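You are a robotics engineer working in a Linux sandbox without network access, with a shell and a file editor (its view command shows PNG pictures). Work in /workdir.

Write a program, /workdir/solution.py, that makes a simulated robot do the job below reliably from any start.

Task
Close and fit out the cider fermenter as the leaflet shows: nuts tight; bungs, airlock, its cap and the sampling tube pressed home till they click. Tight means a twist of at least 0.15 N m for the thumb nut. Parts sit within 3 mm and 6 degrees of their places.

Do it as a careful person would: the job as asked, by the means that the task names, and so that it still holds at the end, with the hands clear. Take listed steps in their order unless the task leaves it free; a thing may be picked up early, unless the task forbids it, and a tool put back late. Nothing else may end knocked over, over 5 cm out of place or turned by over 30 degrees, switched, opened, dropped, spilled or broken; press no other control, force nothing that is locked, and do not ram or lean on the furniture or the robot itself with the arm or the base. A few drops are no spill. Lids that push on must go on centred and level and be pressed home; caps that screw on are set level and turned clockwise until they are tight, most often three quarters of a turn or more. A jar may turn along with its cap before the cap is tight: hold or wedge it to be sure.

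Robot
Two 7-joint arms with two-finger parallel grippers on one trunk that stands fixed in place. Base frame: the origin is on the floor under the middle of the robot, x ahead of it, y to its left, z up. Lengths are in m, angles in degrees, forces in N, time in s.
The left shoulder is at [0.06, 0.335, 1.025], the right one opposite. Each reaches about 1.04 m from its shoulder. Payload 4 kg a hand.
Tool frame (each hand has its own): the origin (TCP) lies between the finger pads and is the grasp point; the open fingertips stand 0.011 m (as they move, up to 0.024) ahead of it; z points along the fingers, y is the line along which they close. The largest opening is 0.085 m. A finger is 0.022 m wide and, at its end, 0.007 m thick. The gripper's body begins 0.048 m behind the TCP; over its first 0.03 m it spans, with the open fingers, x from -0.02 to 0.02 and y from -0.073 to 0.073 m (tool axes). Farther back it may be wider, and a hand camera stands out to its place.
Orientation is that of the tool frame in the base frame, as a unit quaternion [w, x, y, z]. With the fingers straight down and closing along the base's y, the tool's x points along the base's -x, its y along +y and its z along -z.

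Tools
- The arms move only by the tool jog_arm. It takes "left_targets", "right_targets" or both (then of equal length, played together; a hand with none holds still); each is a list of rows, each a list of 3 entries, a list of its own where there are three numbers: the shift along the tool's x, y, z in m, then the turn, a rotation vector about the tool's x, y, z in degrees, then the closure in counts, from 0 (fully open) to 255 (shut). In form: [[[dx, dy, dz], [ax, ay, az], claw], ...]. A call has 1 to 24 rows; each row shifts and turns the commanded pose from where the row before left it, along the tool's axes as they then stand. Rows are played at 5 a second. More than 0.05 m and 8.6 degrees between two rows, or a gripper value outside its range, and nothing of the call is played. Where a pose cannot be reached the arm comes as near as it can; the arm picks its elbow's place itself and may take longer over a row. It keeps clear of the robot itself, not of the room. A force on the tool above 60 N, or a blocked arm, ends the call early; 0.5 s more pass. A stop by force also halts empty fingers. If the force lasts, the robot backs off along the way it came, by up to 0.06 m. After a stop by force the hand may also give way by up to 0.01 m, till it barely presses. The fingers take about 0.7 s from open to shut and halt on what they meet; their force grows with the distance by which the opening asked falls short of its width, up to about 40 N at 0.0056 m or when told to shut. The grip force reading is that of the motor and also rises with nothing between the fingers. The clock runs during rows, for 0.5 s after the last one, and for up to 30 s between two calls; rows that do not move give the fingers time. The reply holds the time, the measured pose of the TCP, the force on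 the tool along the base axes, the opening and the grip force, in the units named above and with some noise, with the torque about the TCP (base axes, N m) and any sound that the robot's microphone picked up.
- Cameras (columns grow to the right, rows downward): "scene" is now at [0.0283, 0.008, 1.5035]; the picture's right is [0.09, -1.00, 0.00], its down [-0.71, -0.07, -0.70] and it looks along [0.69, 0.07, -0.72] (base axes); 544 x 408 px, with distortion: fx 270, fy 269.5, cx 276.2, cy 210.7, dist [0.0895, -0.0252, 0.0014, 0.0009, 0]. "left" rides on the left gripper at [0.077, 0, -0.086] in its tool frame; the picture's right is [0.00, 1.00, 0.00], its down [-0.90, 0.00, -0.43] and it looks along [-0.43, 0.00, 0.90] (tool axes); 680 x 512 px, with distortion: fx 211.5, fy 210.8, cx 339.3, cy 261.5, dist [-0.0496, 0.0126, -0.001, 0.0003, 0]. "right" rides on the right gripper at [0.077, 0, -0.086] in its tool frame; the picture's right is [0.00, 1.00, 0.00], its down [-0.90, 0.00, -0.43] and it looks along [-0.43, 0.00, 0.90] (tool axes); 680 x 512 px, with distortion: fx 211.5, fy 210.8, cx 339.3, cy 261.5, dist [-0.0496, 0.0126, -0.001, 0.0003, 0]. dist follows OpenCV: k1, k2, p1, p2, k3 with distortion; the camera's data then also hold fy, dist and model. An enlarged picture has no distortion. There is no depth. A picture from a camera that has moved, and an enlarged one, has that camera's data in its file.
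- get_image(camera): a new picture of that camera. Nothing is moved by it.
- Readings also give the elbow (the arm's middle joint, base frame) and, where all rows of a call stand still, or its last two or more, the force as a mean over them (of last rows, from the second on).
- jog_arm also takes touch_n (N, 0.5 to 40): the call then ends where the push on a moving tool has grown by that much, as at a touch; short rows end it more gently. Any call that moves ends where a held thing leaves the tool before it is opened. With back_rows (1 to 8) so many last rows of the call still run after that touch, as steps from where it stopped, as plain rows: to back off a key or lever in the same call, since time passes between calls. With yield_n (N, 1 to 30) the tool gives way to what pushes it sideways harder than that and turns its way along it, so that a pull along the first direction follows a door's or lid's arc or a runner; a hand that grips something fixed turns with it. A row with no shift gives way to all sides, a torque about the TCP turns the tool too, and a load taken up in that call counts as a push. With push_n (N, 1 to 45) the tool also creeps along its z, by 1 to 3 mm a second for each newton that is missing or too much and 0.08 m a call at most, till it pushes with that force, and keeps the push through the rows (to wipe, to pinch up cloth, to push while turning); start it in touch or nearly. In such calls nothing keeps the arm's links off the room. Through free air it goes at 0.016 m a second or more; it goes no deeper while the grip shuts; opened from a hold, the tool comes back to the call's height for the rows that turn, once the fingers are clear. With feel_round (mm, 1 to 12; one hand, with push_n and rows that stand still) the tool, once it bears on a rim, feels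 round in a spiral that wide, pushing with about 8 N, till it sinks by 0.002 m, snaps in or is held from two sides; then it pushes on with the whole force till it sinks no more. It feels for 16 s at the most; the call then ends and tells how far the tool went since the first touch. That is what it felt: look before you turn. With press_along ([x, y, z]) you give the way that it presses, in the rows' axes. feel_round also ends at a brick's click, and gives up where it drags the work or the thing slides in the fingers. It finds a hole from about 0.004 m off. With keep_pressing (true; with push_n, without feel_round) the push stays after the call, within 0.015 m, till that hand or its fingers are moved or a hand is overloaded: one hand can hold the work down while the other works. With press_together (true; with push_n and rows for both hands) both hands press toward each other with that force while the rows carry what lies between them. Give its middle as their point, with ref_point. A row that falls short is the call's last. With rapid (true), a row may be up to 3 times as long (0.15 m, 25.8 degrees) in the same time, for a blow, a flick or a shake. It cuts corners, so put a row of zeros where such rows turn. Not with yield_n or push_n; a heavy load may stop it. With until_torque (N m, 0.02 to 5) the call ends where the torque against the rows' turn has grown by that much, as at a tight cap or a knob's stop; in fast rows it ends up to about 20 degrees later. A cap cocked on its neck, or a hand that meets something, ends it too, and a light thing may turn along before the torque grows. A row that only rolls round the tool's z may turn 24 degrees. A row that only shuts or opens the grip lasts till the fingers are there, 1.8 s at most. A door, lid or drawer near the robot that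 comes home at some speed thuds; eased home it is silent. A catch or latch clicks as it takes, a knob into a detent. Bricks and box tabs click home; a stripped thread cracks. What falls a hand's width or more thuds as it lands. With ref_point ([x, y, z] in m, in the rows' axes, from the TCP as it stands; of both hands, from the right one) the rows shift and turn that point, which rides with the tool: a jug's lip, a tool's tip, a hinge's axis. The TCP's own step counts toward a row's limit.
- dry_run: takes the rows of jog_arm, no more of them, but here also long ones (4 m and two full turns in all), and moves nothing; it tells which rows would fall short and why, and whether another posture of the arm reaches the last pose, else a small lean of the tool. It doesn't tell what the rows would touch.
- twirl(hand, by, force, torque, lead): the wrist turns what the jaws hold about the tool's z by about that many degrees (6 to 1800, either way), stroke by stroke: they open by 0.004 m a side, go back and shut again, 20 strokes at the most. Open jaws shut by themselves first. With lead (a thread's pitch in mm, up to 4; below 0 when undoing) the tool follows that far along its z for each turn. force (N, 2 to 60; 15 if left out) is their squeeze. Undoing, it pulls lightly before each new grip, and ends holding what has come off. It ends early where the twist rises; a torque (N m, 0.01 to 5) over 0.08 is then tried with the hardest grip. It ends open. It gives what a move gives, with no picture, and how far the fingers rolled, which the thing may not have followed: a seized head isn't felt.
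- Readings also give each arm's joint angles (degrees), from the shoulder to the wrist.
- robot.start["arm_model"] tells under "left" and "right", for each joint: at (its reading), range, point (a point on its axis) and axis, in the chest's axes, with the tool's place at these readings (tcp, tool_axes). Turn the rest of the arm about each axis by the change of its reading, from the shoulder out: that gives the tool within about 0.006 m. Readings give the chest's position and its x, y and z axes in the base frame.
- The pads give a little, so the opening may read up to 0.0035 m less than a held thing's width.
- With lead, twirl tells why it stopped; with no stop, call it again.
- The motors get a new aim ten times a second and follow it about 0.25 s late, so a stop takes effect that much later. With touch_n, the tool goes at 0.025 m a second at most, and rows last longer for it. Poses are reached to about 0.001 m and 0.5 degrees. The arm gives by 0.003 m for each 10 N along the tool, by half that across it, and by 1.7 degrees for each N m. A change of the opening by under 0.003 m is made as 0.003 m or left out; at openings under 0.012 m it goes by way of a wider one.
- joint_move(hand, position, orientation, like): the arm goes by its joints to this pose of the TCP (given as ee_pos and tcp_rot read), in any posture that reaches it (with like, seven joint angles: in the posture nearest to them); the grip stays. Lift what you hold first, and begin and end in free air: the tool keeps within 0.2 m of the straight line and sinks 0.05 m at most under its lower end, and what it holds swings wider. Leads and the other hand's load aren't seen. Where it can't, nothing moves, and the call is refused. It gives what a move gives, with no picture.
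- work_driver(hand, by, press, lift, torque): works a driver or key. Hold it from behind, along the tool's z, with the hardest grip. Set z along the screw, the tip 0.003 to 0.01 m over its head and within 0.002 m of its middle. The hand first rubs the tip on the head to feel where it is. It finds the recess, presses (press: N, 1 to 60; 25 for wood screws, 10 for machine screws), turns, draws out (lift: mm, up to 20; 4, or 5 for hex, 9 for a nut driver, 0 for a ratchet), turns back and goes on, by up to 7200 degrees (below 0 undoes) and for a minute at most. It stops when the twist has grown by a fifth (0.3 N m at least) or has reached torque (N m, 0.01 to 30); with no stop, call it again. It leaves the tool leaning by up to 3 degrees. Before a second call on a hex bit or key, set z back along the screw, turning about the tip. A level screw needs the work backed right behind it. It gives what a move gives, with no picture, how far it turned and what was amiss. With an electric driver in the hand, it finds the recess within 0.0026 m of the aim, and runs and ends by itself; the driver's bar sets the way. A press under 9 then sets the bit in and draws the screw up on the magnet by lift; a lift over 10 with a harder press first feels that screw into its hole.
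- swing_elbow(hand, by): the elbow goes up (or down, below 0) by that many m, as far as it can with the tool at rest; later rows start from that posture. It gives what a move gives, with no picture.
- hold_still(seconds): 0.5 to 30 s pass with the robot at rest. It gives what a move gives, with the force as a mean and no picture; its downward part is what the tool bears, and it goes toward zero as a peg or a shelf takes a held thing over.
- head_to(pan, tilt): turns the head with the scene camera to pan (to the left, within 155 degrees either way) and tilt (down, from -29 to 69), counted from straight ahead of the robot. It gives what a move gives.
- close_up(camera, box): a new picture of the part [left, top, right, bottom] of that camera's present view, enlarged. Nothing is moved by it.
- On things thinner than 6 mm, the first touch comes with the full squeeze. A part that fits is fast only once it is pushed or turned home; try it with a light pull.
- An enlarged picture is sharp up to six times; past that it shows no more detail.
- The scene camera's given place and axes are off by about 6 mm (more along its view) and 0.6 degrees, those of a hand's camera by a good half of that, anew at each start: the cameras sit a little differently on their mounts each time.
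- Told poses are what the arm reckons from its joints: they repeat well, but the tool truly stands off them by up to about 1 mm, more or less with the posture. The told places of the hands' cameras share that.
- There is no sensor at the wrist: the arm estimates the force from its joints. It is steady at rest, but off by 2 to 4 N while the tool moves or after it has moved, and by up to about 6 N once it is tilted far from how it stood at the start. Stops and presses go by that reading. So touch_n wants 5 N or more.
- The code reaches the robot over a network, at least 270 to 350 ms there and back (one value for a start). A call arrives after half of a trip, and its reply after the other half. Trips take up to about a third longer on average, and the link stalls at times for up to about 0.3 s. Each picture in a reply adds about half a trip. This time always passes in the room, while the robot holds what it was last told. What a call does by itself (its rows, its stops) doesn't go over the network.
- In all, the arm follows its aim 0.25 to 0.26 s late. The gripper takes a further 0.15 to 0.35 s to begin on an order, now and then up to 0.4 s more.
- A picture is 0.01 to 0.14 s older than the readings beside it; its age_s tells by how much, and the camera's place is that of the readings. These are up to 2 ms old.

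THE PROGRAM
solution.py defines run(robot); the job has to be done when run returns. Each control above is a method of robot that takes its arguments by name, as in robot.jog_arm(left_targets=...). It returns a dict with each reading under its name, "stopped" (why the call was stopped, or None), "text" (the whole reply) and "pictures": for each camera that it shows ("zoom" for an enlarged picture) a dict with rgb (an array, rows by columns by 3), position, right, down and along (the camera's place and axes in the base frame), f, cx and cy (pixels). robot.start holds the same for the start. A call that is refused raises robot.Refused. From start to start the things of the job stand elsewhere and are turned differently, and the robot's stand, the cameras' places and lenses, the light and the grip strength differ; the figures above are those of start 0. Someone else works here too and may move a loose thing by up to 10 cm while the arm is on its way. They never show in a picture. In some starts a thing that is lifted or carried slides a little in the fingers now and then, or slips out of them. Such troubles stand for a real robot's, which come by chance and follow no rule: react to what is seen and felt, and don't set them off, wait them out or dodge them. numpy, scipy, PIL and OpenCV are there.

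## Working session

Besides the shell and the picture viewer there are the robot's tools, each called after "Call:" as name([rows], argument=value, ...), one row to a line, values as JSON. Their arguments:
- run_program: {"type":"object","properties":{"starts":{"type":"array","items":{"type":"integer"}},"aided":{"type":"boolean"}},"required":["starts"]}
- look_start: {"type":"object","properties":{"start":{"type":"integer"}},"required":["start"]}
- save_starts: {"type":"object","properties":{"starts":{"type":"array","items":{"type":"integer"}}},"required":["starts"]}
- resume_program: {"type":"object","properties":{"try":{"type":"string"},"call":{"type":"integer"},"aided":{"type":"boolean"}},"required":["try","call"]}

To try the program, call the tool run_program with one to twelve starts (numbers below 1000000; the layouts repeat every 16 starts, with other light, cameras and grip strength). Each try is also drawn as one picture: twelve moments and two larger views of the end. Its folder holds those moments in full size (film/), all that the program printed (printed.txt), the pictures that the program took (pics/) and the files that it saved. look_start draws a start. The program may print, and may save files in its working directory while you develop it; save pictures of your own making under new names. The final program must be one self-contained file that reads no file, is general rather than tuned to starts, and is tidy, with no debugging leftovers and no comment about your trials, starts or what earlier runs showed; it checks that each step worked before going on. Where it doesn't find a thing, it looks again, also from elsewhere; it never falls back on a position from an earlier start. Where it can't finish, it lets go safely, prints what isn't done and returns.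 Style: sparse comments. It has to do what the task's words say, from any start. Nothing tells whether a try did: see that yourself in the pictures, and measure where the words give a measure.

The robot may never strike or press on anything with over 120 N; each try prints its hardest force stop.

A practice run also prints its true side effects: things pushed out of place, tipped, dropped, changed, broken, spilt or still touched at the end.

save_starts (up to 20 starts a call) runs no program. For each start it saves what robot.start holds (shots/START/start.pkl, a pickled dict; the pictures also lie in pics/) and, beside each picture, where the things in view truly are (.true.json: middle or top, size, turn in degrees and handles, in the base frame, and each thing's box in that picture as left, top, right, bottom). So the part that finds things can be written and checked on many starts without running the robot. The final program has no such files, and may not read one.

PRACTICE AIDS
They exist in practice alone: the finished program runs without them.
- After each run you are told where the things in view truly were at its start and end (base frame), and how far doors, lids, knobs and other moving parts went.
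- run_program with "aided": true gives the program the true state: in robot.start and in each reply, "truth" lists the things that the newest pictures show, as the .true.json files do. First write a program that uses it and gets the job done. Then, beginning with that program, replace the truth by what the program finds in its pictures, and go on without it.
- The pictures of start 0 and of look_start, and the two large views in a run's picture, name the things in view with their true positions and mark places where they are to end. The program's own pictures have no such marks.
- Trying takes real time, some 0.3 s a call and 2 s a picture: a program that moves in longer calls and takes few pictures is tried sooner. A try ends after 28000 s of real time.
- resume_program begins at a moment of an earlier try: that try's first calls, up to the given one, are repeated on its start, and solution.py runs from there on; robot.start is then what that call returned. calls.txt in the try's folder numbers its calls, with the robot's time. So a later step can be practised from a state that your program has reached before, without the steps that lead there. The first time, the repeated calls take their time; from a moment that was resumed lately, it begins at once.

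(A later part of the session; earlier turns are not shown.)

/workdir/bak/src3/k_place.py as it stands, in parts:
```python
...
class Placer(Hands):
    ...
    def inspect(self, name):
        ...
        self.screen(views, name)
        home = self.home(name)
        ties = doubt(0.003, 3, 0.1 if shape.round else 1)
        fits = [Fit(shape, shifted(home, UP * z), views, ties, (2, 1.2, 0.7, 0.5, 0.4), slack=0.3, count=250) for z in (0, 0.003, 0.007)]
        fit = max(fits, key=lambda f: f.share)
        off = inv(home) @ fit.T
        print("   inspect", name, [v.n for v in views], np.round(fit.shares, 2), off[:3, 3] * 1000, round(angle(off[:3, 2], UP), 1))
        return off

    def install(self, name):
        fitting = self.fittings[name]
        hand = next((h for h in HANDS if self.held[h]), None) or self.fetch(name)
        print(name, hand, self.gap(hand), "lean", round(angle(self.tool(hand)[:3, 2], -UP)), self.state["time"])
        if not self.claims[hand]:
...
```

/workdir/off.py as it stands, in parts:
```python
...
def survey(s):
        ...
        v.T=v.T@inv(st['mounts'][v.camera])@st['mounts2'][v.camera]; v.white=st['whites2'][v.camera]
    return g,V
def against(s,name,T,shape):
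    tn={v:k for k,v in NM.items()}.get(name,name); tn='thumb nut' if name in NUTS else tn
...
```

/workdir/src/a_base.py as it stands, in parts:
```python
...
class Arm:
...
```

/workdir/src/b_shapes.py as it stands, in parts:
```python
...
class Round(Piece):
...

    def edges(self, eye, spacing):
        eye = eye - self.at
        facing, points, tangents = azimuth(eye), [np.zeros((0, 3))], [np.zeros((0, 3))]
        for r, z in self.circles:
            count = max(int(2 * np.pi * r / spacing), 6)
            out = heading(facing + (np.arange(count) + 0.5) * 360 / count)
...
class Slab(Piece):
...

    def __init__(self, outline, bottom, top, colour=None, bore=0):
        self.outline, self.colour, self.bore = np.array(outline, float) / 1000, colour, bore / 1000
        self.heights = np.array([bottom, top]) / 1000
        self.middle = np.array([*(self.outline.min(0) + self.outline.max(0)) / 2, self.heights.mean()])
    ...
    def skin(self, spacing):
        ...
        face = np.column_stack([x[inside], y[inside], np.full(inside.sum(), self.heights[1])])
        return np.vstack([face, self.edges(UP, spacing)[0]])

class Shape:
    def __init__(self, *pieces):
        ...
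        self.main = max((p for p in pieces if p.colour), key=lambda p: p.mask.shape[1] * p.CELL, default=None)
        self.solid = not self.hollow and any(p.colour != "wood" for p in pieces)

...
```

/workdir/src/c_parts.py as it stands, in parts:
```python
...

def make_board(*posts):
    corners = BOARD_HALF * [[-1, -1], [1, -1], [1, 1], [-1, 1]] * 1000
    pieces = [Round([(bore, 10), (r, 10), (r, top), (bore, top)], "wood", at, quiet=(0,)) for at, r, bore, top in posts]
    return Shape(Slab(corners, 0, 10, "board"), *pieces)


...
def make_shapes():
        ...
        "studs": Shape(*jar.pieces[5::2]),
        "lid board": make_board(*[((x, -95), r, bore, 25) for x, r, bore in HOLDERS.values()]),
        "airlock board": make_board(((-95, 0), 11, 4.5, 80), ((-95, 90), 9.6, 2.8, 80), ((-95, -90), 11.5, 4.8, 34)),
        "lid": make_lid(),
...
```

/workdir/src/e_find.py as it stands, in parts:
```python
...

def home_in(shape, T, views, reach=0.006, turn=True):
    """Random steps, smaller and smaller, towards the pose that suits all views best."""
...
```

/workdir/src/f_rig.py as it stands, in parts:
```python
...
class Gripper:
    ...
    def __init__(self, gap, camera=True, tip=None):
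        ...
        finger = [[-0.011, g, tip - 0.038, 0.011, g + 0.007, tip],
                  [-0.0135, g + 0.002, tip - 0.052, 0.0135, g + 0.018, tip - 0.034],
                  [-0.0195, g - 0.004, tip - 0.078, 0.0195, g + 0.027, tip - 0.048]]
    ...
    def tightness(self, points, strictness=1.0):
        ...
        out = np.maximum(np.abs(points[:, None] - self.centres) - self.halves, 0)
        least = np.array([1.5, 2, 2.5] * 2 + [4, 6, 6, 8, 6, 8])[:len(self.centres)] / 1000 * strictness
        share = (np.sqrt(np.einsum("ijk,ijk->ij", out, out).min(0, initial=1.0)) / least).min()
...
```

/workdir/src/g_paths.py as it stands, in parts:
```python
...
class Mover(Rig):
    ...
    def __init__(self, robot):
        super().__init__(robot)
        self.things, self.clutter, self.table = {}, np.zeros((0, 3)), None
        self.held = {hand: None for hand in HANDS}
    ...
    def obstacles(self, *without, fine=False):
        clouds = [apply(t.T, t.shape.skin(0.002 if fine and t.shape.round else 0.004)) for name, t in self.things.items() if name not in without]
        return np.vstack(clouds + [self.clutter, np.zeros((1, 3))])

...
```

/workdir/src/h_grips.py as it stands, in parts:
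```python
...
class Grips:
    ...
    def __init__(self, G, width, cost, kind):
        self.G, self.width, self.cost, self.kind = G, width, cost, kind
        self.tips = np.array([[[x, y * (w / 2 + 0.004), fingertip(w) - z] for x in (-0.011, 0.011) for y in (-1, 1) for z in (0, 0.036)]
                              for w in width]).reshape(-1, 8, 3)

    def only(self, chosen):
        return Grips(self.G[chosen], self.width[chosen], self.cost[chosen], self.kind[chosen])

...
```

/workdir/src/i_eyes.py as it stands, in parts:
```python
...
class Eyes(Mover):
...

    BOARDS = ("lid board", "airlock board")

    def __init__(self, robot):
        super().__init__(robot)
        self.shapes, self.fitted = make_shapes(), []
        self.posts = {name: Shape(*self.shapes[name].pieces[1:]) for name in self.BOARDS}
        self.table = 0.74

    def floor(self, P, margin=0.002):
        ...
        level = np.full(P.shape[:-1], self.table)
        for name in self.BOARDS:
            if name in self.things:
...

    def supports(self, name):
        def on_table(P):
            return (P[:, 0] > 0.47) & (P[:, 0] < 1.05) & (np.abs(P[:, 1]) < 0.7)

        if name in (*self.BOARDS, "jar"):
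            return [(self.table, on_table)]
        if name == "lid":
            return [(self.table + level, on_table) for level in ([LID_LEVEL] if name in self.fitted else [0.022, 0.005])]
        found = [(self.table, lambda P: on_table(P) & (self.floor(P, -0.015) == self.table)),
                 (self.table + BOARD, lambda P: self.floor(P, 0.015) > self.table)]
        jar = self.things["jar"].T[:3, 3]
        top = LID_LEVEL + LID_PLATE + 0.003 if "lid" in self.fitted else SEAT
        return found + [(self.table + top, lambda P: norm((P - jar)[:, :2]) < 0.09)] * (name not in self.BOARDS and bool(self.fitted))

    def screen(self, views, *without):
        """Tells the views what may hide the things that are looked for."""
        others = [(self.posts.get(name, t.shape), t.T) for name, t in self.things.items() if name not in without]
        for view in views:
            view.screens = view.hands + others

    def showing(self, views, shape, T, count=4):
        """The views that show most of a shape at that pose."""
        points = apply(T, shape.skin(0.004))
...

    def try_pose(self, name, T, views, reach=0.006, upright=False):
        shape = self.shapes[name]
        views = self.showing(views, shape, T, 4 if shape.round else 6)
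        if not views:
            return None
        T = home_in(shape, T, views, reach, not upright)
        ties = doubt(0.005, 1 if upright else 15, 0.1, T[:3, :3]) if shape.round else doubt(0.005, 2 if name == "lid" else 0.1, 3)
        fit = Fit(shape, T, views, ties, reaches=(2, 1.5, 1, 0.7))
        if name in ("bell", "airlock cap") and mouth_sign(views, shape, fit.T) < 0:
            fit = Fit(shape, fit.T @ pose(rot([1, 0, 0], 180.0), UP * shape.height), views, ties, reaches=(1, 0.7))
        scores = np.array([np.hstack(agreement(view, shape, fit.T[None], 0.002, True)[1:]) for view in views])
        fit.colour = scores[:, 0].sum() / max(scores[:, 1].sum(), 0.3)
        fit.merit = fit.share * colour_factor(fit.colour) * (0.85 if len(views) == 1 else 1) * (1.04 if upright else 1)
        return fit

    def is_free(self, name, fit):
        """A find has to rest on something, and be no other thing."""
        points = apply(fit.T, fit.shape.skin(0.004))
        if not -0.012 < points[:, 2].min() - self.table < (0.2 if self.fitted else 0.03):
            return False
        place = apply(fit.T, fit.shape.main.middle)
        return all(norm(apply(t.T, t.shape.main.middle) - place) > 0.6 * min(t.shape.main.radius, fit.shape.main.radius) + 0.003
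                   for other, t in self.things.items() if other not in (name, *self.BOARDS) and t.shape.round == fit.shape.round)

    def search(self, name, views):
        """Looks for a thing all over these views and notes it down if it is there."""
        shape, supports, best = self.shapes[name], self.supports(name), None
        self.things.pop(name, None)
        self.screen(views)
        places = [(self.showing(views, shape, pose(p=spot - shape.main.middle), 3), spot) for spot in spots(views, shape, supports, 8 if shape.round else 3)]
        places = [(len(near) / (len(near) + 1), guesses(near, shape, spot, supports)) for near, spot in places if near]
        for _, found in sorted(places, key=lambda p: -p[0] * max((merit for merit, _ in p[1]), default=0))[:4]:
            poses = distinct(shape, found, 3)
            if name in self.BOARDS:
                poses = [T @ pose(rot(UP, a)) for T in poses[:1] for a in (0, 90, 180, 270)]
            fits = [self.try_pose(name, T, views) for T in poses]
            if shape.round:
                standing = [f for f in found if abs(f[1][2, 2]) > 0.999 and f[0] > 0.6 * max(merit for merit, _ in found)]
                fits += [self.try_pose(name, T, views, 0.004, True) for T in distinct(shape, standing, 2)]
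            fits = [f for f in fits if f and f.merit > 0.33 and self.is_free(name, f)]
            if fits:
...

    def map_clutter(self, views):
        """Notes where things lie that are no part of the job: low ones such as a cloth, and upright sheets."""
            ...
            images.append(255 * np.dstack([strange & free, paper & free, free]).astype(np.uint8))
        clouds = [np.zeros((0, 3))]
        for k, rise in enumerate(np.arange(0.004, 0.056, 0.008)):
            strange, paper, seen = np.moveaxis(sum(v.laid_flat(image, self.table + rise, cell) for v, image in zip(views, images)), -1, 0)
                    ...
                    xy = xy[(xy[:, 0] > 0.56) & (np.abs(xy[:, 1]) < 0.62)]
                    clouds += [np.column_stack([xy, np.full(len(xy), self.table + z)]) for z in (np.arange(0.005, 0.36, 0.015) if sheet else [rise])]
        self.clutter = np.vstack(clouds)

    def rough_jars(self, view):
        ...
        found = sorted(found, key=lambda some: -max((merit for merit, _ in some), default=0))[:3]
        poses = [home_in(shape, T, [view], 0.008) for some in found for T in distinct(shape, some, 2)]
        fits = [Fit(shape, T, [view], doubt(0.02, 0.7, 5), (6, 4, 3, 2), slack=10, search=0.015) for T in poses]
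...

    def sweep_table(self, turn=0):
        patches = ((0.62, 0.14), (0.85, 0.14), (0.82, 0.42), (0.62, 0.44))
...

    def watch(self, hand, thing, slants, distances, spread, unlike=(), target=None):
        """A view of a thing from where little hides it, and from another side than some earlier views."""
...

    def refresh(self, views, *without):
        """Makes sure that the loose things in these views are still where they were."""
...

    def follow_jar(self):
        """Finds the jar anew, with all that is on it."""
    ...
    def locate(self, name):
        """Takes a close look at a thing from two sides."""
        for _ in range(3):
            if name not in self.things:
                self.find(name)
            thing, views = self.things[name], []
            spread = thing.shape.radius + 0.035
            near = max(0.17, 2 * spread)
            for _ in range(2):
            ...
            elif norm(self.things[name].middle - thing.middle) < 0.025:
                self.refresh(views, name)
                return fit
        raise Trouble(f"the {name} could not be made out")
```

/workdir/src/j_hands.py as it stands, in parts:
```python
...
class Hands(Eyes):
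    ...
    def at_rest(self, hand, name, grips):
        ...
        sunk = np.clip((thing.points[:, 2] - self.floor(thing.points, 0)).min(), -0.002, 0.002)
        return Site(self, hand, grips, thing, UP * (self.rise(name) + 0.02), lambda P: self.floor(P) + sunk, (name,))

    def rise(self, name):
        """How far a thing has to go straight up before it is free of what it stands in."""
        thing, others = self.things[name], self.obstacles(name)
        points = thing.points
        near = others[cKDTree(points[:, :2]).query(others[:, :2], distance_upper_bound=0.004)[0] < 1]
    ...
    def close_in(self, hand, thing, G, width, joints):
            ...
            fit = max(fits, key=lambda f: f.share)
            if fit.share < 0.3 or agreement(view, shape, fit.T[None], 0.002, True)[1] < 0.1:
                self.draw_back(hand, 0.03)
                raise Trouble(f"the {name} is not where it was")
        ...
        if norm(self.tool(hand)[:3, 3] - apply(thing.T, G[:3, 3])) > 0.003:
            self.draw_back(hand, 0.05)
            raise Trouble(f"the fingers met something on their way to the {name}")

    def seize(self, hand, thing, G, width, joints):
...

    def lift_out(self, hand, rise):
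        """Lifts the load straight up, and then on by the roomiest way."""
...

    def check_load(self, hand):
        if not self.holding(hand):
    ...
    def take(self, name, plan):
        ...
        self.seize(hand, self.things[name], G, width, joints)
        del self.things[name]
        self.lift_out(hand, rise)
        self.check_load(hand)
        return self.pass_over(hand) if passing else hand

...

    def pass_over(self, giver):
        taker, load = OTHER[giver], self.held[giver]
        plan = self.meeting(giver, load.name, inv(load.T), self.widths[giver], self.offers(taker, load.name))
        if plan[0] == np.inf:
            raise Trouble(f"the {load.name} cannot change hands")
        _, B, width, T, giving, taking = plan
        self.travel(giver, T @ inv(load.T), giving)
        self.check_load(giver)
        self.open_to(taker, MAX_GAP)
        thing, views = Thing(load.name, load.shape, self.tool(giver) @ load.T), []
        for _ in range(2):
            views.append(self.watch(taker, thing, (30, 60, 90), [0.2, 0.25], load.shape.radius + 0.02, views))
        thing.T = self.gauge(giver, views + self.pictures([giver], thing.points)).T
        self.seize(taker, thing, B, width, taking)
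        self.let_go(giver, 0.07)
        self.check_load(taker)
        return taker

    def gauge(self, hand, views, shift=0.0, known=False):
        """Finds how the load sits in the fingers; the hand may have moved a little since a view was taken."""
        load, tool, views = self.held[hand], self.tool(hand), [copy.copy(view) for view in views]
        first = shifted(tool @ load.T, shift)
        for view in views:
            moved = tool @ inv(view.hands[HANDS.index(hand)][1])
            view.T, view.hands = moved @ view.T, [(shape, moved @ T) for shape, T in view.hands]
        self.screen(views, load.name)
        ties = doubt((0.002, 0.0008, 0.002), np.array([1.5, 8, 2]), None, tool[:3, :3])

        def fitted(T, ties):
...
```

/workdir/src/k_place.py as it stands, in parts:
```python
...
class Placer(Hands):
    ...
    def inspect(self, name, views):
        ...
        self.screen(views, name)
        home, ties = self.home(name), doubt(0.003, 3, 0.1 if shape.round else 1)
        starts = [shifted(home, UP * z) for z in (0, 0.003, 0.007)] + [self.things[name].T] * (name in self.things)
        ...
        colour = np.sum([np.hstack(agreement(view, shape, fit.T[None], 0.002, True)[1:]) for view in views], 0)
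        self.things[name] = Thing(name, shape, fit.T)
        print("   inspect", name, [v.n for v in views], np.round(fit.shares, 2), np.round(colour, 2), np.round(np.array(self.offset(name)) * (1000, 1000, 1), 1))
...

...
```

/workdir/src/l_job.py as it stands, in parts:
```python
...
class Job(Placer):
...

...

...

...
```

View /tmp/m.png

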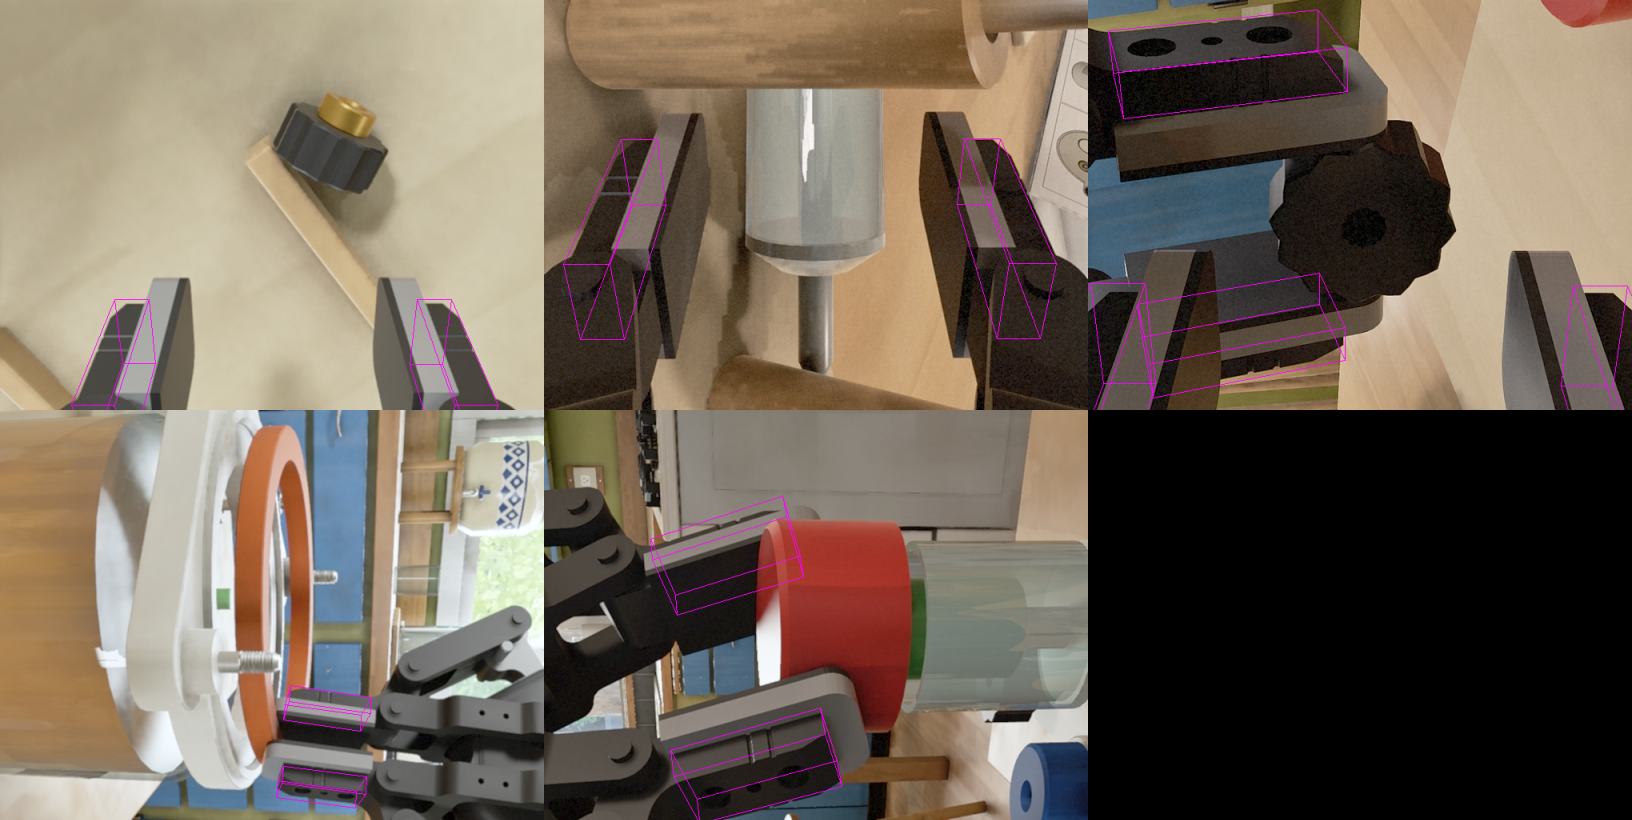

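```bash
cd /workdir && cat > /tmp/e1.py <<'E'
from sub import *
# rails
sub('b_shapes.py','''    def __init__(self, outline, bottom, top, colour=None, bore=0):
        self.outline, self.colour, self.bore = np.array(outline, float) / 1000, colour, bore / 1000
''','''    def __init__(self, outline, bottom, top, colour=None, bore=0, plain=False):
        self.outline, self.colour, self.bore, self.plain = np.array(outline, float) / 1000, colour, bore / 1000, plain
''')
sub('b_shapes.py','''    def edges(self, eye, spacing):
        xy, d = along_outline(np.vstack([self.outline, self.outline[:1]]), spacing)
        points = [np.column_stack([xy, np.full(len(xy), z)]) for z in self.heights]
        return np.vstack(points), np.tile(np.column_stack([d, np.zeros(len(d))]), (2, 1))
''','''    def border(self, spacing):
        xy, d = along_outline(np.vstack([self.outline, self.outline[:1]]), spacing)
        points = [np.column_stack([xy, np.full(len(xy), z)]) for z in self.heights]
        return np.vstack(points), np.tile(np.column_stack([d, np.zeros(len(d))]), (2, 1))

    def edges(self, eye, spacing):
        return np.zeros((2, 0, 3)) if self.plain else self.border(spacing)
''')
sub('b_shapes.py','self.edges(UP, spacing)[0]])','self.border(spacing)[0]])')
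sub('b_shapes.py','self.solid = not self.hollow and any(p.colour != "wood" for p in pieces)','self.solid = not self.hollow and any(p.colour not in ("wood", None) for p in pieces)')
sub('c_parts.py','''def make_board(*posts):
    corners = BOARD_HALF * [[-1, -1], [1, -1], [1, 1], [-1, 1]] * 1000
    pieces = [Round([(bore, 10), (r, 10), (r, top), (bore, top)], "wood", at, quiet=(0,)) for at, r, bore, top in posts]
    return Shape(Slab(corners, 0, 10, "board"), *pieces)
''','''def make_board(posts, rails=()):
    corners = np.array([[-1, -1], [1, -1], [1, 1], [-1, 1]])
    pieces = [Round([(bore, 10), (r, 10), (r, top), (bore, top)], "wood", at, quiet=(0,)) for at, r, bore, top in posts]
    pieces += [Slab(at + corners * (4, 35), 10, 22, plain=True) for at in rails]
    return Shape(Slab(corners * BOARD_HALF * 1000, 0, 10, "board"), *pieces)
''')
sub('c_parts.py','make_board(*[((x, -95), r, bore, 25) for x, r, bore in HOLDERS.values()])','make_board([((x, -95), r, bore, 25) for x, r, bore in HOLDERS.values()], [(-50, 30), (50, 30)])')
sub('c_parts.py','make_board(((-95, 0), 11, 4.5, 80), ((-95, 90), 9.6, 2.8, 80), ((-95, -90), 11.5, 4.8, 34))','make_board([((-95, 0), 11, 4.5, 80), ((-95, 90), 9.6, 2.8, 80), ((-95, -90), 11.5, 4.8, 34)])')
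# fingers
sub('f_rig.py','''                  [-0.0135, g + 0.002,''','''                  [-0.0075, g + 0.007, tip - 0.036, 0.0075, g + 0.0135, tip - 0.008],
                  [-0.0135, g + 0.002,''')
sub('f_rig.py','[1.5, 2, 2.5] * 2','[1.5, 1.2, 2, 2.5] * 2')
cut('h_grips.py','        self.tips = np.array(','\n    def only','''        corners = np.array([[x * a, y * b, -c] for a, b, c in ((11, 7, 0), (11, 7, 36), (7.5, 13.5, 8)) for x in (-1, 1) for y in (-1, 1)]) / 1000
        self.tips = corners + np.sign(corners) * (0, 1, 0) * (width[:, None, None] / 2 + PLAY) + UP * fingertip(width)[:, None, None]
''')
# clutter by name
sub('g_paths.py','self.things, self.clutter, self.table = {}, np.zeros((0, 3)), None','self.things, self.clutter, self.table = {}, {}, None')
sub('g_paths.py','return np.vstack(clouds + [self.clutter, np.zeros((1, 3))])','return np.vstack(clouds + [points for name, points in self.clutter.items() if name not in without] + [np.zeros((1, 3))])')
sub('i_eyes.py','''        clouds = [np.zeros((0, 3))]
''','''        clouds = {"cloth": [np.zeros((0, 3))], "sheet": [np.zeros((0, 3))]}
''')
sub('i_eyes.py','''                    clouds += [np.column_stack([xy, np.full(len(xy), self.table + z)]) for z in (np.arange(0.005, 0.36, 0.015) if sheet else [rise])]
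        self.clutter = np.vstack(clouds)
''','''                    for z in np.arange(0.005, 0.36, 0.015) if sheet else [rise]:
                        clouds["sheet" if sheet else "cloth"].append(np.column_stack([xy, np.full(len(xy), self.table + z)]))
        self.clutter = {name: np.vstack(points) for name, points in clouds.items()}
''')
E
./py /tmp/e1.py; cat > /tmp/e2.py <<'E'
s=open('/workdir/off.py').read()
s=s.replace("    return g\ndef views_of","""    if not isinstance(g.clutter,dict):
        C=g.clutter; tall=set(map(tuple,C[C[:,2]>g.table+0.06,:2].round(4))); k=np.array([tuple(p) in tall for p in C[:,:2].round(4)])
        g.clutter={'cloth':C[~k],'sheet':C[k]}
    return g
def views_of""")
s+='''
def surveys():
    """(tag, layout, job with the jar only, views) for all saved surveys"""
    for R in sorted(glob.glob('runs/0[2-9][5-9]_start*/')+glob.glob('runs/0[3-9][0-4]_start*/')):
        c=cks(R)
        if not c or c[0]>70: continue
        g=load_ck(R+f'ck_{c[0]}.pkl'); g.things={'jar':g.things['jar']}; g.clutter={}
        yield R[5:-1],int(R.split('start')[1][:-1])%16,g,views_of(R,0,c[0])[-16:]
    for s in range(17):
        g,V=survey(s)
        for k,v in enumerate(V): v.n=k
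        yield f'sv{s}',s,g,V
'''
open('/workdir/off.py','w').write(s)
E
./py /tmp/e2.py; cat > /tmp/r9.py <<'E'
from off import *
for tag,s,g,V in surveys():
    out=[]
    for name in g.BOARDS:
        shape,sup=g.shapes[name],g.supports(name); g.screen(V); res=[]
        for spot in spots(V,shape,sup,3):
            near=g.showing(V,shape,pose(p=spot-shape.main.middle),3)
            if not near: continue
            P=distinct(shape,guesses(near,shape,spot,sup),1)
            fits=[f for f in (g.try_pose(name,T@pose(rot(UP,a)),V) for T in P for a in (0,90,180,270)) if f]
            for f in fits:
                f.ps=Fit(g.posts[name],f.T,f.views,doubt(0.002,0.1,0.5),(2,1.5,1)).share
            fits.sort(key=lambda f:-f.merit)
            if fits and fits[0].merit>0.3: res.append(f"y{spot[1]:+.2f} "+' '.join(f'{f.merit:.2f}/{f.ps:.2f}' for f in fits[:2]))
        out.append(' | '.join(sorted(res,reverse=True)))
    print(tag,' ## '.join(out),flush=True)
E
time ./py /tmp/r9.py
```

```text
025_start10 y-0.30 0.47/0.08 0.44/0.10 | y+0.32 0.67/0.55 0.51/0.04 ## y-0.30 0.61/0.56 0.45/0.06 | y+0.32 0.51/0.04 0.43/0.08
025_start11 y-0.32 0.54/0.07 0.39/0.06 | y+0.30 0.79/0.57 0.55/0.05 ## y-0.32 0.69/0.52 0.54/0.06 | y+0.30 0.60/0.05 0.54/0.07
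025_start13 y-0.32 0.44/0.05 0.44/0.04 | y+0.30 0.69/0.55 0.37/0.03 ## y-0.32 0.64/0.54 0.42/0.06 | y+0.30 0.51/0.07 0.48/0.03Traceback (most recent call last):
  File "/tmp/r9.py", line 2, in <module>
    for tag,s,g,V in surveys():
                     ~~~~~~~^^
  File "/workdir/off.py", line 82, in surveys
    g=load_ck(R+f'ck_{c[0]}.pkl'); g.things={'jar':g.things['jar']}; g.clutter={}
  File "/workdir/off.py", line 41, in load_ck
    g.clutter={'cloth':C[~k],'sheet':C[k]}
                         ^^
TypeError: ufunc 'invert' not supported for the input types, and the inputs could not be safely coerced to any supported types according to the casting rule ''safe''

real	0m26.574s
user	0m26.173s
sys	0m0.423s
```

```bash
cd /workdir && sed -i 's/for p in C\[:,:2\].round(4)\])$/for p in C[:,:2].round(4)],bool)/' off.py && cat > /tmp/e3.py <<'E'
from sub import *
sub('i_eyes.py','self.shapes, self.fitted = make_shapes(), []','self.shapes, self.fitted, self.lifted = make_shapes(), [], set()')
cut('i_eyes.py','    def supports(self','    def screen(self','''    def supports(self, name):
        """The levels on which a thing may rest, each with a test of where it extends."""
        def on_table(P):
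            return (P[:, 0] > 0.47) & (P[:, 0] < 1.05) & (np.abs(P[:, 1]) < 0.66)

        def on_jar(P):
            return norm((P - self.things["jar"].T[:3, 3])[:, :2]) < 0.09

        def on_cloth(P):
            return cdist(P[:, :2], self.clutter["cloth"][::5, :2]).min(1, initial=1) < 0.01

        if name in (*self.BOARDS, "jar", *self.fitted):
            return [(self.table + LID_LEVEL * (name in self.fitted), on_table)]
        if name == "lid":
            found, top = [(self.table + 0.022, on_table), (self.table + 0.005, on_table)], LID_LEVEL + 0.01
        else:
            found = [(self.table, lambda P: on_table(P) & (self.floor(P, -0.015) == self.table)),
                     (self.table + BOARD, lambda P: self.floor(P, 0.015) > self.table)]
            top = LID_LEVEL + LID_PLATE + 0.003 if "lid" in self.fitted else SEAT + 0.002
        return found + [(self.table + top, on_jar), (self.table + 0.02, on_cloth)] * (name in self.lifted)

''')
cut('i_eyes.py','    def try_pose(self','    def map_clutter(self','''    def try_pose(self, name, T, views, reach=0.006, upright=False):
        """Fits a thing to the views from a first guess, and rates the result by its edges, its colours and how much of it shows."""
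        shape = self.shapes[name]
        views = self.showing(views, shape, T, 4 if shape.round else 6)
        if not views:
            return None
        tilts = not upright and (shape.round or name in self.lifted)
        T = home_in(shape, T, views, reach, tilts)
        ties = doubt(0.005, 15 if tilts else 1 if name in self.fittings else 0.1, 0.1 if shape.round else 3, T[:3, :3])
        fit = Fit(shape, T, views, ties, reaches=(2, 1.5, 1, 0.7))
        if name in ("bell", "airlock cap") and mouth_sign(views, shape, fit.T) < 0:
            fit = Fit(shape, fit.T @ pose(rot([1, 0, 0], 180.0), UP * shape.height), views, ties, reaches=(1, 0.7))
        coloured, shown = np.sum([np.hstack(agreement(view, shape, fit.T[None], 0.002, True)[1:]) for view in views], 0)
        fit.colour = coloured / max(shown, 0.3)
        fit.merit = fit.share * colour_factor(fit.colour) * min(0.35 + 0.5 * shown, 1) * (1.04 if upright else 1)
        if name in self.BOARDS:
            fit.merit *= min(0.3 + 2.5 * Fit(self.posts[name], fit.T, views, doubt(0.002, 0.1, 0.5), (2, 1.5, 1)).share, 1)
        return fit

    def is_free(self, name, fit):
        """A find has to rest on something, and be no other thing."""
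        low = apply(fit.T, fit.shape.skin(0.004))[:, 2].min() - self.table
        if not -0.012 < low < (0.25 if name in self.lifted else 0.03):
            return False
        place = apply(fit.T, fit.shape.main.middle)
        return all(norm(apply(t.T, t.shape.main.middle) - place) > 0.6 * min(t.shape.main.radius, fit.shape.main.radius) + 0.003
                   for other, t in self.things.items() if other not in (name, *self.BOARDS) and t.shape.round and fit.shape.round)

    def try_guesses(self, name, found, views):
        """The best fit from some guesses at one place; where the likeliest attitudes do not convince, others are tried."""
        shape = self.shapes[name]
        poses = distinct(shape, found, 16 if shape.round else 5)
        if name in self.BOARDS:
            poses = [T @ pose(rot(UP, a)) for T in poses[:1] for a in (0, 90, 180, 270)]
        fits = [self.try_pose(name, T, views) for T in poses[:4]]
        if shape.round:
            standing = [f for f in found if abs(f[1][2, 2]) > 0.999 and f[0] > 0.6 * max(merit for merit, _ in found)]
            fits += [self.try_pose(name, T, views, 0.004, True) for T in distinct(shape, standing, 2)]
        if 0.15 < max((f.merit for f in fits if f), default=0) < 0.55:
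            fits += [self.try_pose(name, T, views) for T in poses[4:]]
        fits = [f for f in fits if f and f.merit > 0.33 and self.is_free(name, f)]
        top = max((f.merit for f in fits), default=0)
        return max((f for f in fits if f.merit > 0.75 * top), key=lambda f: (f.merit - 0.25) * np.mean(f.lengths), default=None)

    def search(self, name, views):
        """Looks for a thing all over these views and notes it down if it is there."""
        shape, supports, best = self.shapes[name], self.supports(name), None
        self.things.pop(name, None)
        self.screen(views)
        places = [(self.showing(views, shape, pose(p=spot - shape.main.middle), 3), spot) for spot in spots(views, shape, supports, 10 if shape.round else 3)]
        places = [(len(near) / (len(near) + 1), guesses(near, shape, spot, supports)) for near, spot in places if near]
        for _, found in sorted(places, key=lambda p: -p[0] * max((merit for merit, _ in p[1]), default=0))[:4]:
            fit = self.try_guesses(name, found, views)
            if fit and (best is None or fit.merit > best.merit):
                best = fit
            if best and best.merit > 0.58:
                break
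        if best:
            self.things[name] = Thing(name, shape, best.T)
        return best

''')
cut('e_find.py','def home_in(',None,'''def home_in(shape, T, views, reach=0.006, tilts=True):
    """Random steps, smaller and smaller, towards the pose that suits all views best."""
    dice = np.random.default_rng(1)
    for size in reach * np.array([1, 0.6, 0.35, 0.2]):
        steps = dice.normal(size=(150, 3))
        steps[0] = 0
        spins = np.outer(steps @ T[:3, 2], T[:3, 2])
        axes = (steps - spins) * tilts + spins * (not shape.round)
        for turning in {False, axes.any()}:
            if turning:
                turns = Rotation.from_rotvec(axes * min(size / shape.main.radius * 0.8, 0.3)).as_matrix()
                poses = turned(T, turns, apply(T, shape.main.middle))
            else:
                poses = shifted(np.tile(T, (len(steps), 1, 1)), steps * size * (1, 1, 1 if shape.round or tilts else 0.4))
            scores = [agreement(view, shape, poses, max(size / 2, 0.001), True) for view in views]
            T = poses[np.argmax(sum(edges + 0.7 * colour for edges, colour, _ in scores))]
    return T
''')
sub('i_eyes.py','home_in(shape, T, [view], 0.008)','home_in(shape, T, [view], 0.008, False)')
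sub('i_eyes.py','self.shapes, self.fitted, self.lifted = make_shapes(), [], set()','self.shapes, self.fitted, self.lifted = make_shapes(), [], set()')
sub('g_paths.py','self.things, self.clutter, self.table = {}, {}, None','self.things, self.clutter, self.table = {}, {"cloth": np.zeros((0, 3))}, None')
E
./py /tmp/e3.py; cat > t_all.py <<'E'
from off import *
import sys
part=int(sys.argv[1]); names=sys.argv[2:]
ORDER=("lid board","airlock board","lid", "seal ring", "red bung", "blue bung", "yellow bung", "airlock cap", "bell", *NUTS,"sampling tube", "airlock body", "thermometer")
for k,(tag,s,g,V) in enumerate(surveys()):
    if k%2!=part: continue
    t0=time.process_time(); out=[]; g.fittings=make_fittings()
    cache=f'/tmp/sv_{tag}.pkl'
    if names: g.things={n:Thing(n,g.shapes[n],T) for n,T in pickle.load(open(cache,'rb'))[0].items()}
    for name in names or ORDER:
        f=g.search(name,V)
        if not f: out.append(f'{name} MISSING'); continue
        a=against(s,name,f.T,f.shape)
        if '<<<' in a or f.merit<0.45: out.append(f'{name} m{f.merit:.2f} {a}')
    if not names:
        g.map_clutter(V); pickle.dump(({n:t.T for n,t in g.things.items()},g.clutter),open(cache,'wb'))
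    print(tag,f'{time.process_time()-t0:.0f}s',*out,sep=' ; ',flush=True)
E
(./py t_all.py 0 > /tmp/a0.txt 2>&1 & ./py t_all.py 1 > /tmp/a1.txt 2>&1; wait); cat /tmp/a0.txt /tmp/a1.txt | cut -c1-260
```

```text
025_start10 ; 33s
025_start13 ; 41s
Traceback (most recent call last):
  File "/workdir/t_all.py", line 5, in <module>
    for k,(tag,s,g,V) in enumerate(surveys()):
                         ~~~~~~~~~^^^^^^^^^^^
  File "/workdir/off.py", line 82, in surveys
    g=load_ck(R+f'ck_{c[0]}.pkl'); g.things={'jar':g.things['jar']}; g.clutter={}
                                                   ~~~~~~~~^^^^^^^
KeyError: 'jar'
025_start11 ; 37s
Traceback (most recent call last):
  File "/workdir/t_all.py", line 11, in <module>
    f=g.search(name,V)
  File "/workdir/src/i_eyes.py", line 107, in search
    places = [(self.showing(views, shape, pose(p=spot - shape.main.middle), 3), spot) for spot in spots(views, shape, supports, 10 if shape.round else 3)]
                                                                                                  ~~~~~^^^^^^^^^^^^^^^^^^^^^^^^^^^^^^^^^^^^^^^^^^^^^^^^^^
  File "/workdir/src/e_find.py", line 69, in spots
    images.append((255 * np.dstack([view.like(main.colour) * free, free])).astype(np.uint8))
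                                    ~~~~~~~~~^^^^^^^^^^^^^
  File "/workdir/src/d_fit.py", line 64, in like
    hues, (low, high) = self.hues(), (np.reshape(COLOURS[colour], (3, 2)).T + self.white).astype(np.float32)
                                      ~~~~~~~~~~~~~~~~~~~~~~~~~~~~~~~~~~~~~~^~~~~~~~~~~~
TypeError: unsupported operand type(s) for +: 'float' and 'NoneType'
```

```bash
cd /workdir && python3 - <<'E'
s=open('off.py').read()
s=s.replace("g=load_ck(R+f'ck_{c[0]}.pkl'); g.things={'jar':g.things['jar']}; g.clutter={}\n","g=load_ck(R+f'ck_{c[0]}.pkl')\n        if 'lid board' not in g.things: continue\n        g.things={'jar':g.things['jar']}; g.clutter={'cloth':np.zeros((0,3))}\n")
open('off.py','w').write(s)
E
(./py t_all.py 0 > /tmp/a0.txt 2>&1 & ./py t_all.py 1 > /tmp/a1.txt 2>&1; wait); cat /tmp/a0.txt /tmp/a1.txt | cut -c1-260
```

```text
Still running in the background as job /tmp/bash_jobs.1000/f6c21f647a2a (pid 18688).
```

```bash
cd /workdir && cat > /tmp/e4.py <<'E'
from sub import *
sub('i_eyes.py','''    BOARDS = ("lid board", "airlock board")
''','''    BOARDS = ("lid board", "airlock board")
    PLAINEST_FIRST = (*BOARDS, "lid", "seal ring", "red bung", "blue bung", "yellow bung", "airlock cap", "bell", *NUTS,
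                      "sampling tube", "airlock body", "thermometer")
''')
sub('i_eyes.py','''        self.table = 0.74
''','''        self.table, self.disturbed = 0.74, False
''')
cut('i_eyes.py','    def sweep_table(self','    def watch(self','''    def survey_table(self, turn=0, views=()):
        """Looks the whole table over: for what has moved, for what is still missing, and for what else lies about."""
        patches = ((0.62, 0.14), (0.85, 0.14), (0.82, 0.42), (0.62, 0.44))
        views = [*views, *[view for side in (-1, 1) for x, y in patches for view in self.sweep(x, y * side, turn=turn)]]
        if not views:
            raise Trouble("the hands get no view of the table")
        for name in self.BOARDS:
            if name in self.things:
                self.screen(views, name)
                fits = [self.try_pose(name, self.things[name].T, views, reach) for reach in (0.002, 0.012)]
                fit = max((f for f in fits if f and f.merit > 0.45), key=lambda f: f.merit, default=None)
                self.things[name].T = fit.T if fit else self.things[name].T
        missed = list(self.gone(views))
        for name in self.PLAINEST_FIRST:
            if name in missed or name not in (*self.things, *[load.name for load in self.held.values() if load]):
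                self.search(name, views)
        self.map_clutter(views)
        self.disturbed = False

''')
cut('i_eyes.py','    def refresh(self','    def follow_jar(self','''    def gone(self, views, *without):
        """The loose things that these views should show, but do not."""
        for name, thing in list(self.things.items()):
            if name not in (*without, *self.BOARDS, "jar", *self.fitted):
                self.screen(views, name)
                near = [v for v in views if norm(v.eye - thing.middle) < 0.5 and v.shows(thing.points[::20]).mean() > 0.6]
                fit = self.try_pose(name, thing.T, near, 0.003, abs(thing.T[2, 2]) > 0.999)
                if fit and fit.merit < 0.15:
                    yield name

    def find(self, name, last=None):
        """Looks for a thing round its last place, and then all over the table."""
        views, turn = [], self.dice.uniform(-25, 25)
        if last is not None:
            by_jar = name in self.lifted and norm((last - self.things["jar"].T[:3, 3])[:2]) < 0.15
            for more, height in [(20, SEAT)] * bool(by_jar) + [(0, 0.01), (40, 0.01)]:
                views += self.sweep(*np.clip(last[:2], (0.58, -0.46), (0.88, 0.46)), 0.16, turn + more, height)
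                fit = views and self.search(name, views)
                if fit and fit.merit > 0.45:
                    return
        for more in (25, -25):
            self.things.pop(name, None)
            self.survey_table(turn + more, views)
            if name in self.things:
                return
        raise Trouble(f"the {name} was not found")

''')
sub('i_eyes.py','''                self.refresh(views, name)
''','''                for other in list(self.gone(views, name)):
                    with suppress(Trouble):
                        self.find(other, self.things[other].middle)
''')
sub('i_eyes.py','''        for _ in range(3):
            if name not in self.things:
                self.find(name)
''','''        for _ in range(3):
            if self.disturbed:
                self.survey_table(self.dice.uniform(-25, 25))
            if name not in self.things:
                self.find(name)
''')
cut('l_job.py','        views = self.sweep_table()','        for name in self.BOARDS:','''        self.survey_table()
''')
# hands
sub('j_hands.py','''        return Site(self, hand, grips, thing, UP * (self.rise(name) + 0.02), lambda P: self.floor(P) + sunk, (name,))
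''','''        without = (name, "cloth") if self.strictness < 0.75 else (name,)
        return Site(self, hand, grips, thing, UP * (self.rise(name) + 0.02), lambda P: self.floor(P) + sunk, without)
''')
sub('j_hands.py','''        thing, others = self.things[name], self.obstacles(name)
''','''        thing, others = self.things[name], self.obstacles(name, "cloth")
''')
sub('j_hands.py','''            if fit.share < 0.3 or agreement(view, shape, fit.T[None], 0.002, True)[1] < 0.1:
''','''            if fit.share < (0.55 if agreement(view, shape, fit.T[None], 0.002, True)[1] < 0.1 else 0.3):
''')
sub('j_hands.py','''            self.draw_back(hand, 0.05)
            raise Trouble(f"the fingers met''','''            self.draw_back(hand, 0.05)
            self.disturbed |= name in self.things and name not in self.fitted
            raise Trouble(f"the fingers met''')
cut('j_hands.py','    def lift_out(self','    def check_load(self','''    def moves(self, hand, ways, lengths, *without):
        """Tool poses along some straight ways, and the room that the arm has at them."""
        poses = shifted(np.tile(self.aims[hand], (len(ways), len(lengths), 1, 1)), ways[:, None] * lengths[:, None])
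        joints, cost = self.arms[hand].solve(poses, self.joints(hand))
        return poses, np.where(np.isinf(cost), -0.05, self.room_for(hand, without=without)(joints)).reshape(len(ways), -1)

    def uncover(self, hand):
        """Draws the load out sideways from under a cloth, so that the cloth stays where it is."""
        points, cloth = self.held[hand].points[::7], cKDTree(self.clutter["cloth"][:, :2])

        def covered(tools):
            return (cloth.query(apply(tools, points)[..., :2], distance_upper_bound=0.008)[0] < 1).mean(-1)

        if covered(self.aims[hand]):
            ways = -sight(*(a.ravel() for a in np.meshgrid(np.arange(0, 360, 15.0), (84, 70))))
            poses, room = self.moves(hand, ways, np.arange(0, 0.13, 0.01), "cloth")
            shifts = poses[..., :3, 3] - self.aims[hand][:3, 3]
            cost = np.sqrt(covered(poses)) + norm(shifts) + 3 * shifts[..., 2]
            cost[np.minimum.accumulate(room, 1) < min(room[0, 0], 0.008) - 0.002] = np.inf
            self.disturbed = True
            self.slide(hand, poses.reshape(-1, 4, 4)[cost.argmin()], step=0.006)

    def lift_out(self, hand, rise):
        """Lifts the load straight up, and then on by the roomiest way."""
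        self.slide(hand, shifted(self.tool(hand), UP * rise), step=0.008)
        self.check_load(hand)
        self.uncover(hand)
        self.check_load(hand)
        ways = np.vstack([UP, *[-sight(np.arange(0, 360, 45.0), np.full(8, slant)) for slant in (30, 60)]])
        poses, room = self.moves(hand, ways, np.linspace(0.015, 0.06, 4))
        self.slide(hand, poses[np.argmax(np.minimum(room, 0.025) @ (4, 3, 2, 2) + 0.02 * ways[:, 2]), -1], step=0.015)
        self.check_load(hand)

''')
sub('j_hands.py','''        del self.things[name]
        self.lift_out(hand, rise)
        self.check_load(hand)
''','''        del self.things[name]
        self.lifted.add(name)
        self.lift_out(hand, rise)
''')
cut('j_hands.py','    def pass_over(self','    def gauge(self','''    def pass_over(self, giver):
        """Hands the load to the other hand; where it sits otherwise than was planned for, the meeting is planned anew."""
        taker, load = OTHER[giver], self.held[giver]
        fingers = Gripper(self.widths[giver]).skin()
        for _ in range(3):
            plan = self.meeting(giver, load.name, inv(load.T), self.widths[giver], self.offers(taker, load.name))
            if plan[0] == np.inf:
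                break
            _, B, width, T, giving, taking = plan
            self.travel(giver, T @ inv(load.T), giving)
            self.check_load(giver)
            self.open_to(taker, MAX_GAP)
            thing, views = Thing(load.name, load.shape, self.tool(giver) @ load.T), []
            for _ in range(2):
                views.append(self.watch(taker, thing, (30, 60, 90), [0.2, 0.25], load.shape.radius + 0.02, views))
            self.check_load(giver)
            thing.T = self.gauge(giver, views + self.pictures([giver], thing.points)).T
            hand = Gripper(width + 2 * PLAY, tip=fingertip(width))
            grips = pose(rot(UP, np.array([0.0, 5, -5, 10, -10]))) @ B
            tight = [hand.tightness(apply(inv(load.T @ G), fingers), 0.8) + 0.03 * k for k, G in enumerate(grips)]
            if min(tight) < np.inf:
                self.seize(taker, thing, grips[np.argmin(tight)], width, taking)
                self.let_go(giver, 0.07)
                self.check_load(taker)
                return taker
        raise Trouble(f"the {load.name} cannot change hands")

''')
# inspect
cut('k_place.py','        home, ties = self.home(name), doubt(0.003, 3','        self.things[name] = Thing(name, shape, fit.T)','''        home = self.home(name)

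        def fitted(T, shift, tilt):
            return Fit(shape, T, views, doubt(shift, tilt, 0.1 if shape.round else tilt / 3), (2, 1.2, 0.7, 0.5, 0.4), slack=0.3, count=250)

        starts = [shifted(home, UP * z) for z in (0, 0.003, 0.007)] + [t.T for t in self.things.values() if t.name == name]
        fits = [fitted(T, 0.003, 3) for T in starts]
        if max(f.share for f in fits) < 0.55:
            fits += [fitted(home_in(shape, shifted(home, UP * z), views, 0.008), 0.005, 10) for z in (0.003, 0.012, 0.02)]
        fit = max(fits, key=lambda f: f.share - 0.05 * (f in fits[len(starts):]))
        colour = np.sum([np.hstack(agreement(view, shape, fit.T[None], 0.002, True)[1:]) for view in views], 0)
''')
sub('k_place.py','return fit.share > 0.35 and colour[0] > 0.3 * colour[1]','return fit.share > (0.35 if colour[0] > 0.3 * colour[1] else 0.6)')
# job
sub('l_job.py','ATTEMPTS = 6','ATTEMPTS = 9')
sub('l_job.py','self.strictness = 1 - 0.1 * attempt','self.strictness = max(1 - 0.1 * attempt, 0.5)')
sub('l_job.py','self.is_in(name) and (hand or fitting.rest)):','self.is_in(name) and (hand or fitting.rest or self.fits(name, 1.25))):')
sub('l_job.py','''[:2]) < 0.03:
                self.is_home(name)
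''','''[:2]) < 0.03:
                self.things[name] = Thing(name, self.shapes[name], self.home(name))
                self.is_home(name)
''')
E
./py /tmp/e4.py; sleep 240; cat /tmp/a0.txt /tmp/a1.txt | cut -c1-260
```

```text
025_start10 ; 33s
025_start13 ; 41s
026_start50 ; 44s
026_start52 ; 45s
026_start59 ; 42s ; thermometer MISSING
026_start62 ; 44s ; thermometer MISSING
sv0 ; 41s ; seal ring m0.61 err [ 3.  -0.1 -2.9] tilt 8/8  <<<<<<<<
sv2 ; 47s
sv4 ; 45s
sv6 ; 42s
sv8 ; 37s
sv10 ; 41s
sv12 ; 43s ; seal ring m0.88 err [ 2.   0.5 -3.6] tilt 0/0  <<<<<<<< ; thermometer m0.34 err [  1.5 -12.3   0.4] tilt 67/75  <<<<<<<<
sv14 ; 40s ; sampling tube m0.44 err [ 1.5 -0.1  0.8] tilt 1/0 ; thermometer MISSING
sv16 ; 53s
025_start11 ; 36s
025_start7 ; 45s
026_start51 ; 43s ; sampling tube m0.43 err [2.1 1.5 1.3] tilt 3/0
026_start55 ; 47s
026_start61 ; 45s
026_start69 ; 47s
sv1 ; 45s
sv3 ; 41s ; sampling tube m0.45 err [0.8 0.6 0.9] tilt 1/0
sv5 ; 41s
sv7 ; 47s
sv9 ; 46s ; seal ring m0.48 err [ 1.1 -0.2 -4.5] tilt 10/7  <<<<<<<<
sv11 ; 36s
sv13 ; 37s
sv15 ; 35s
```

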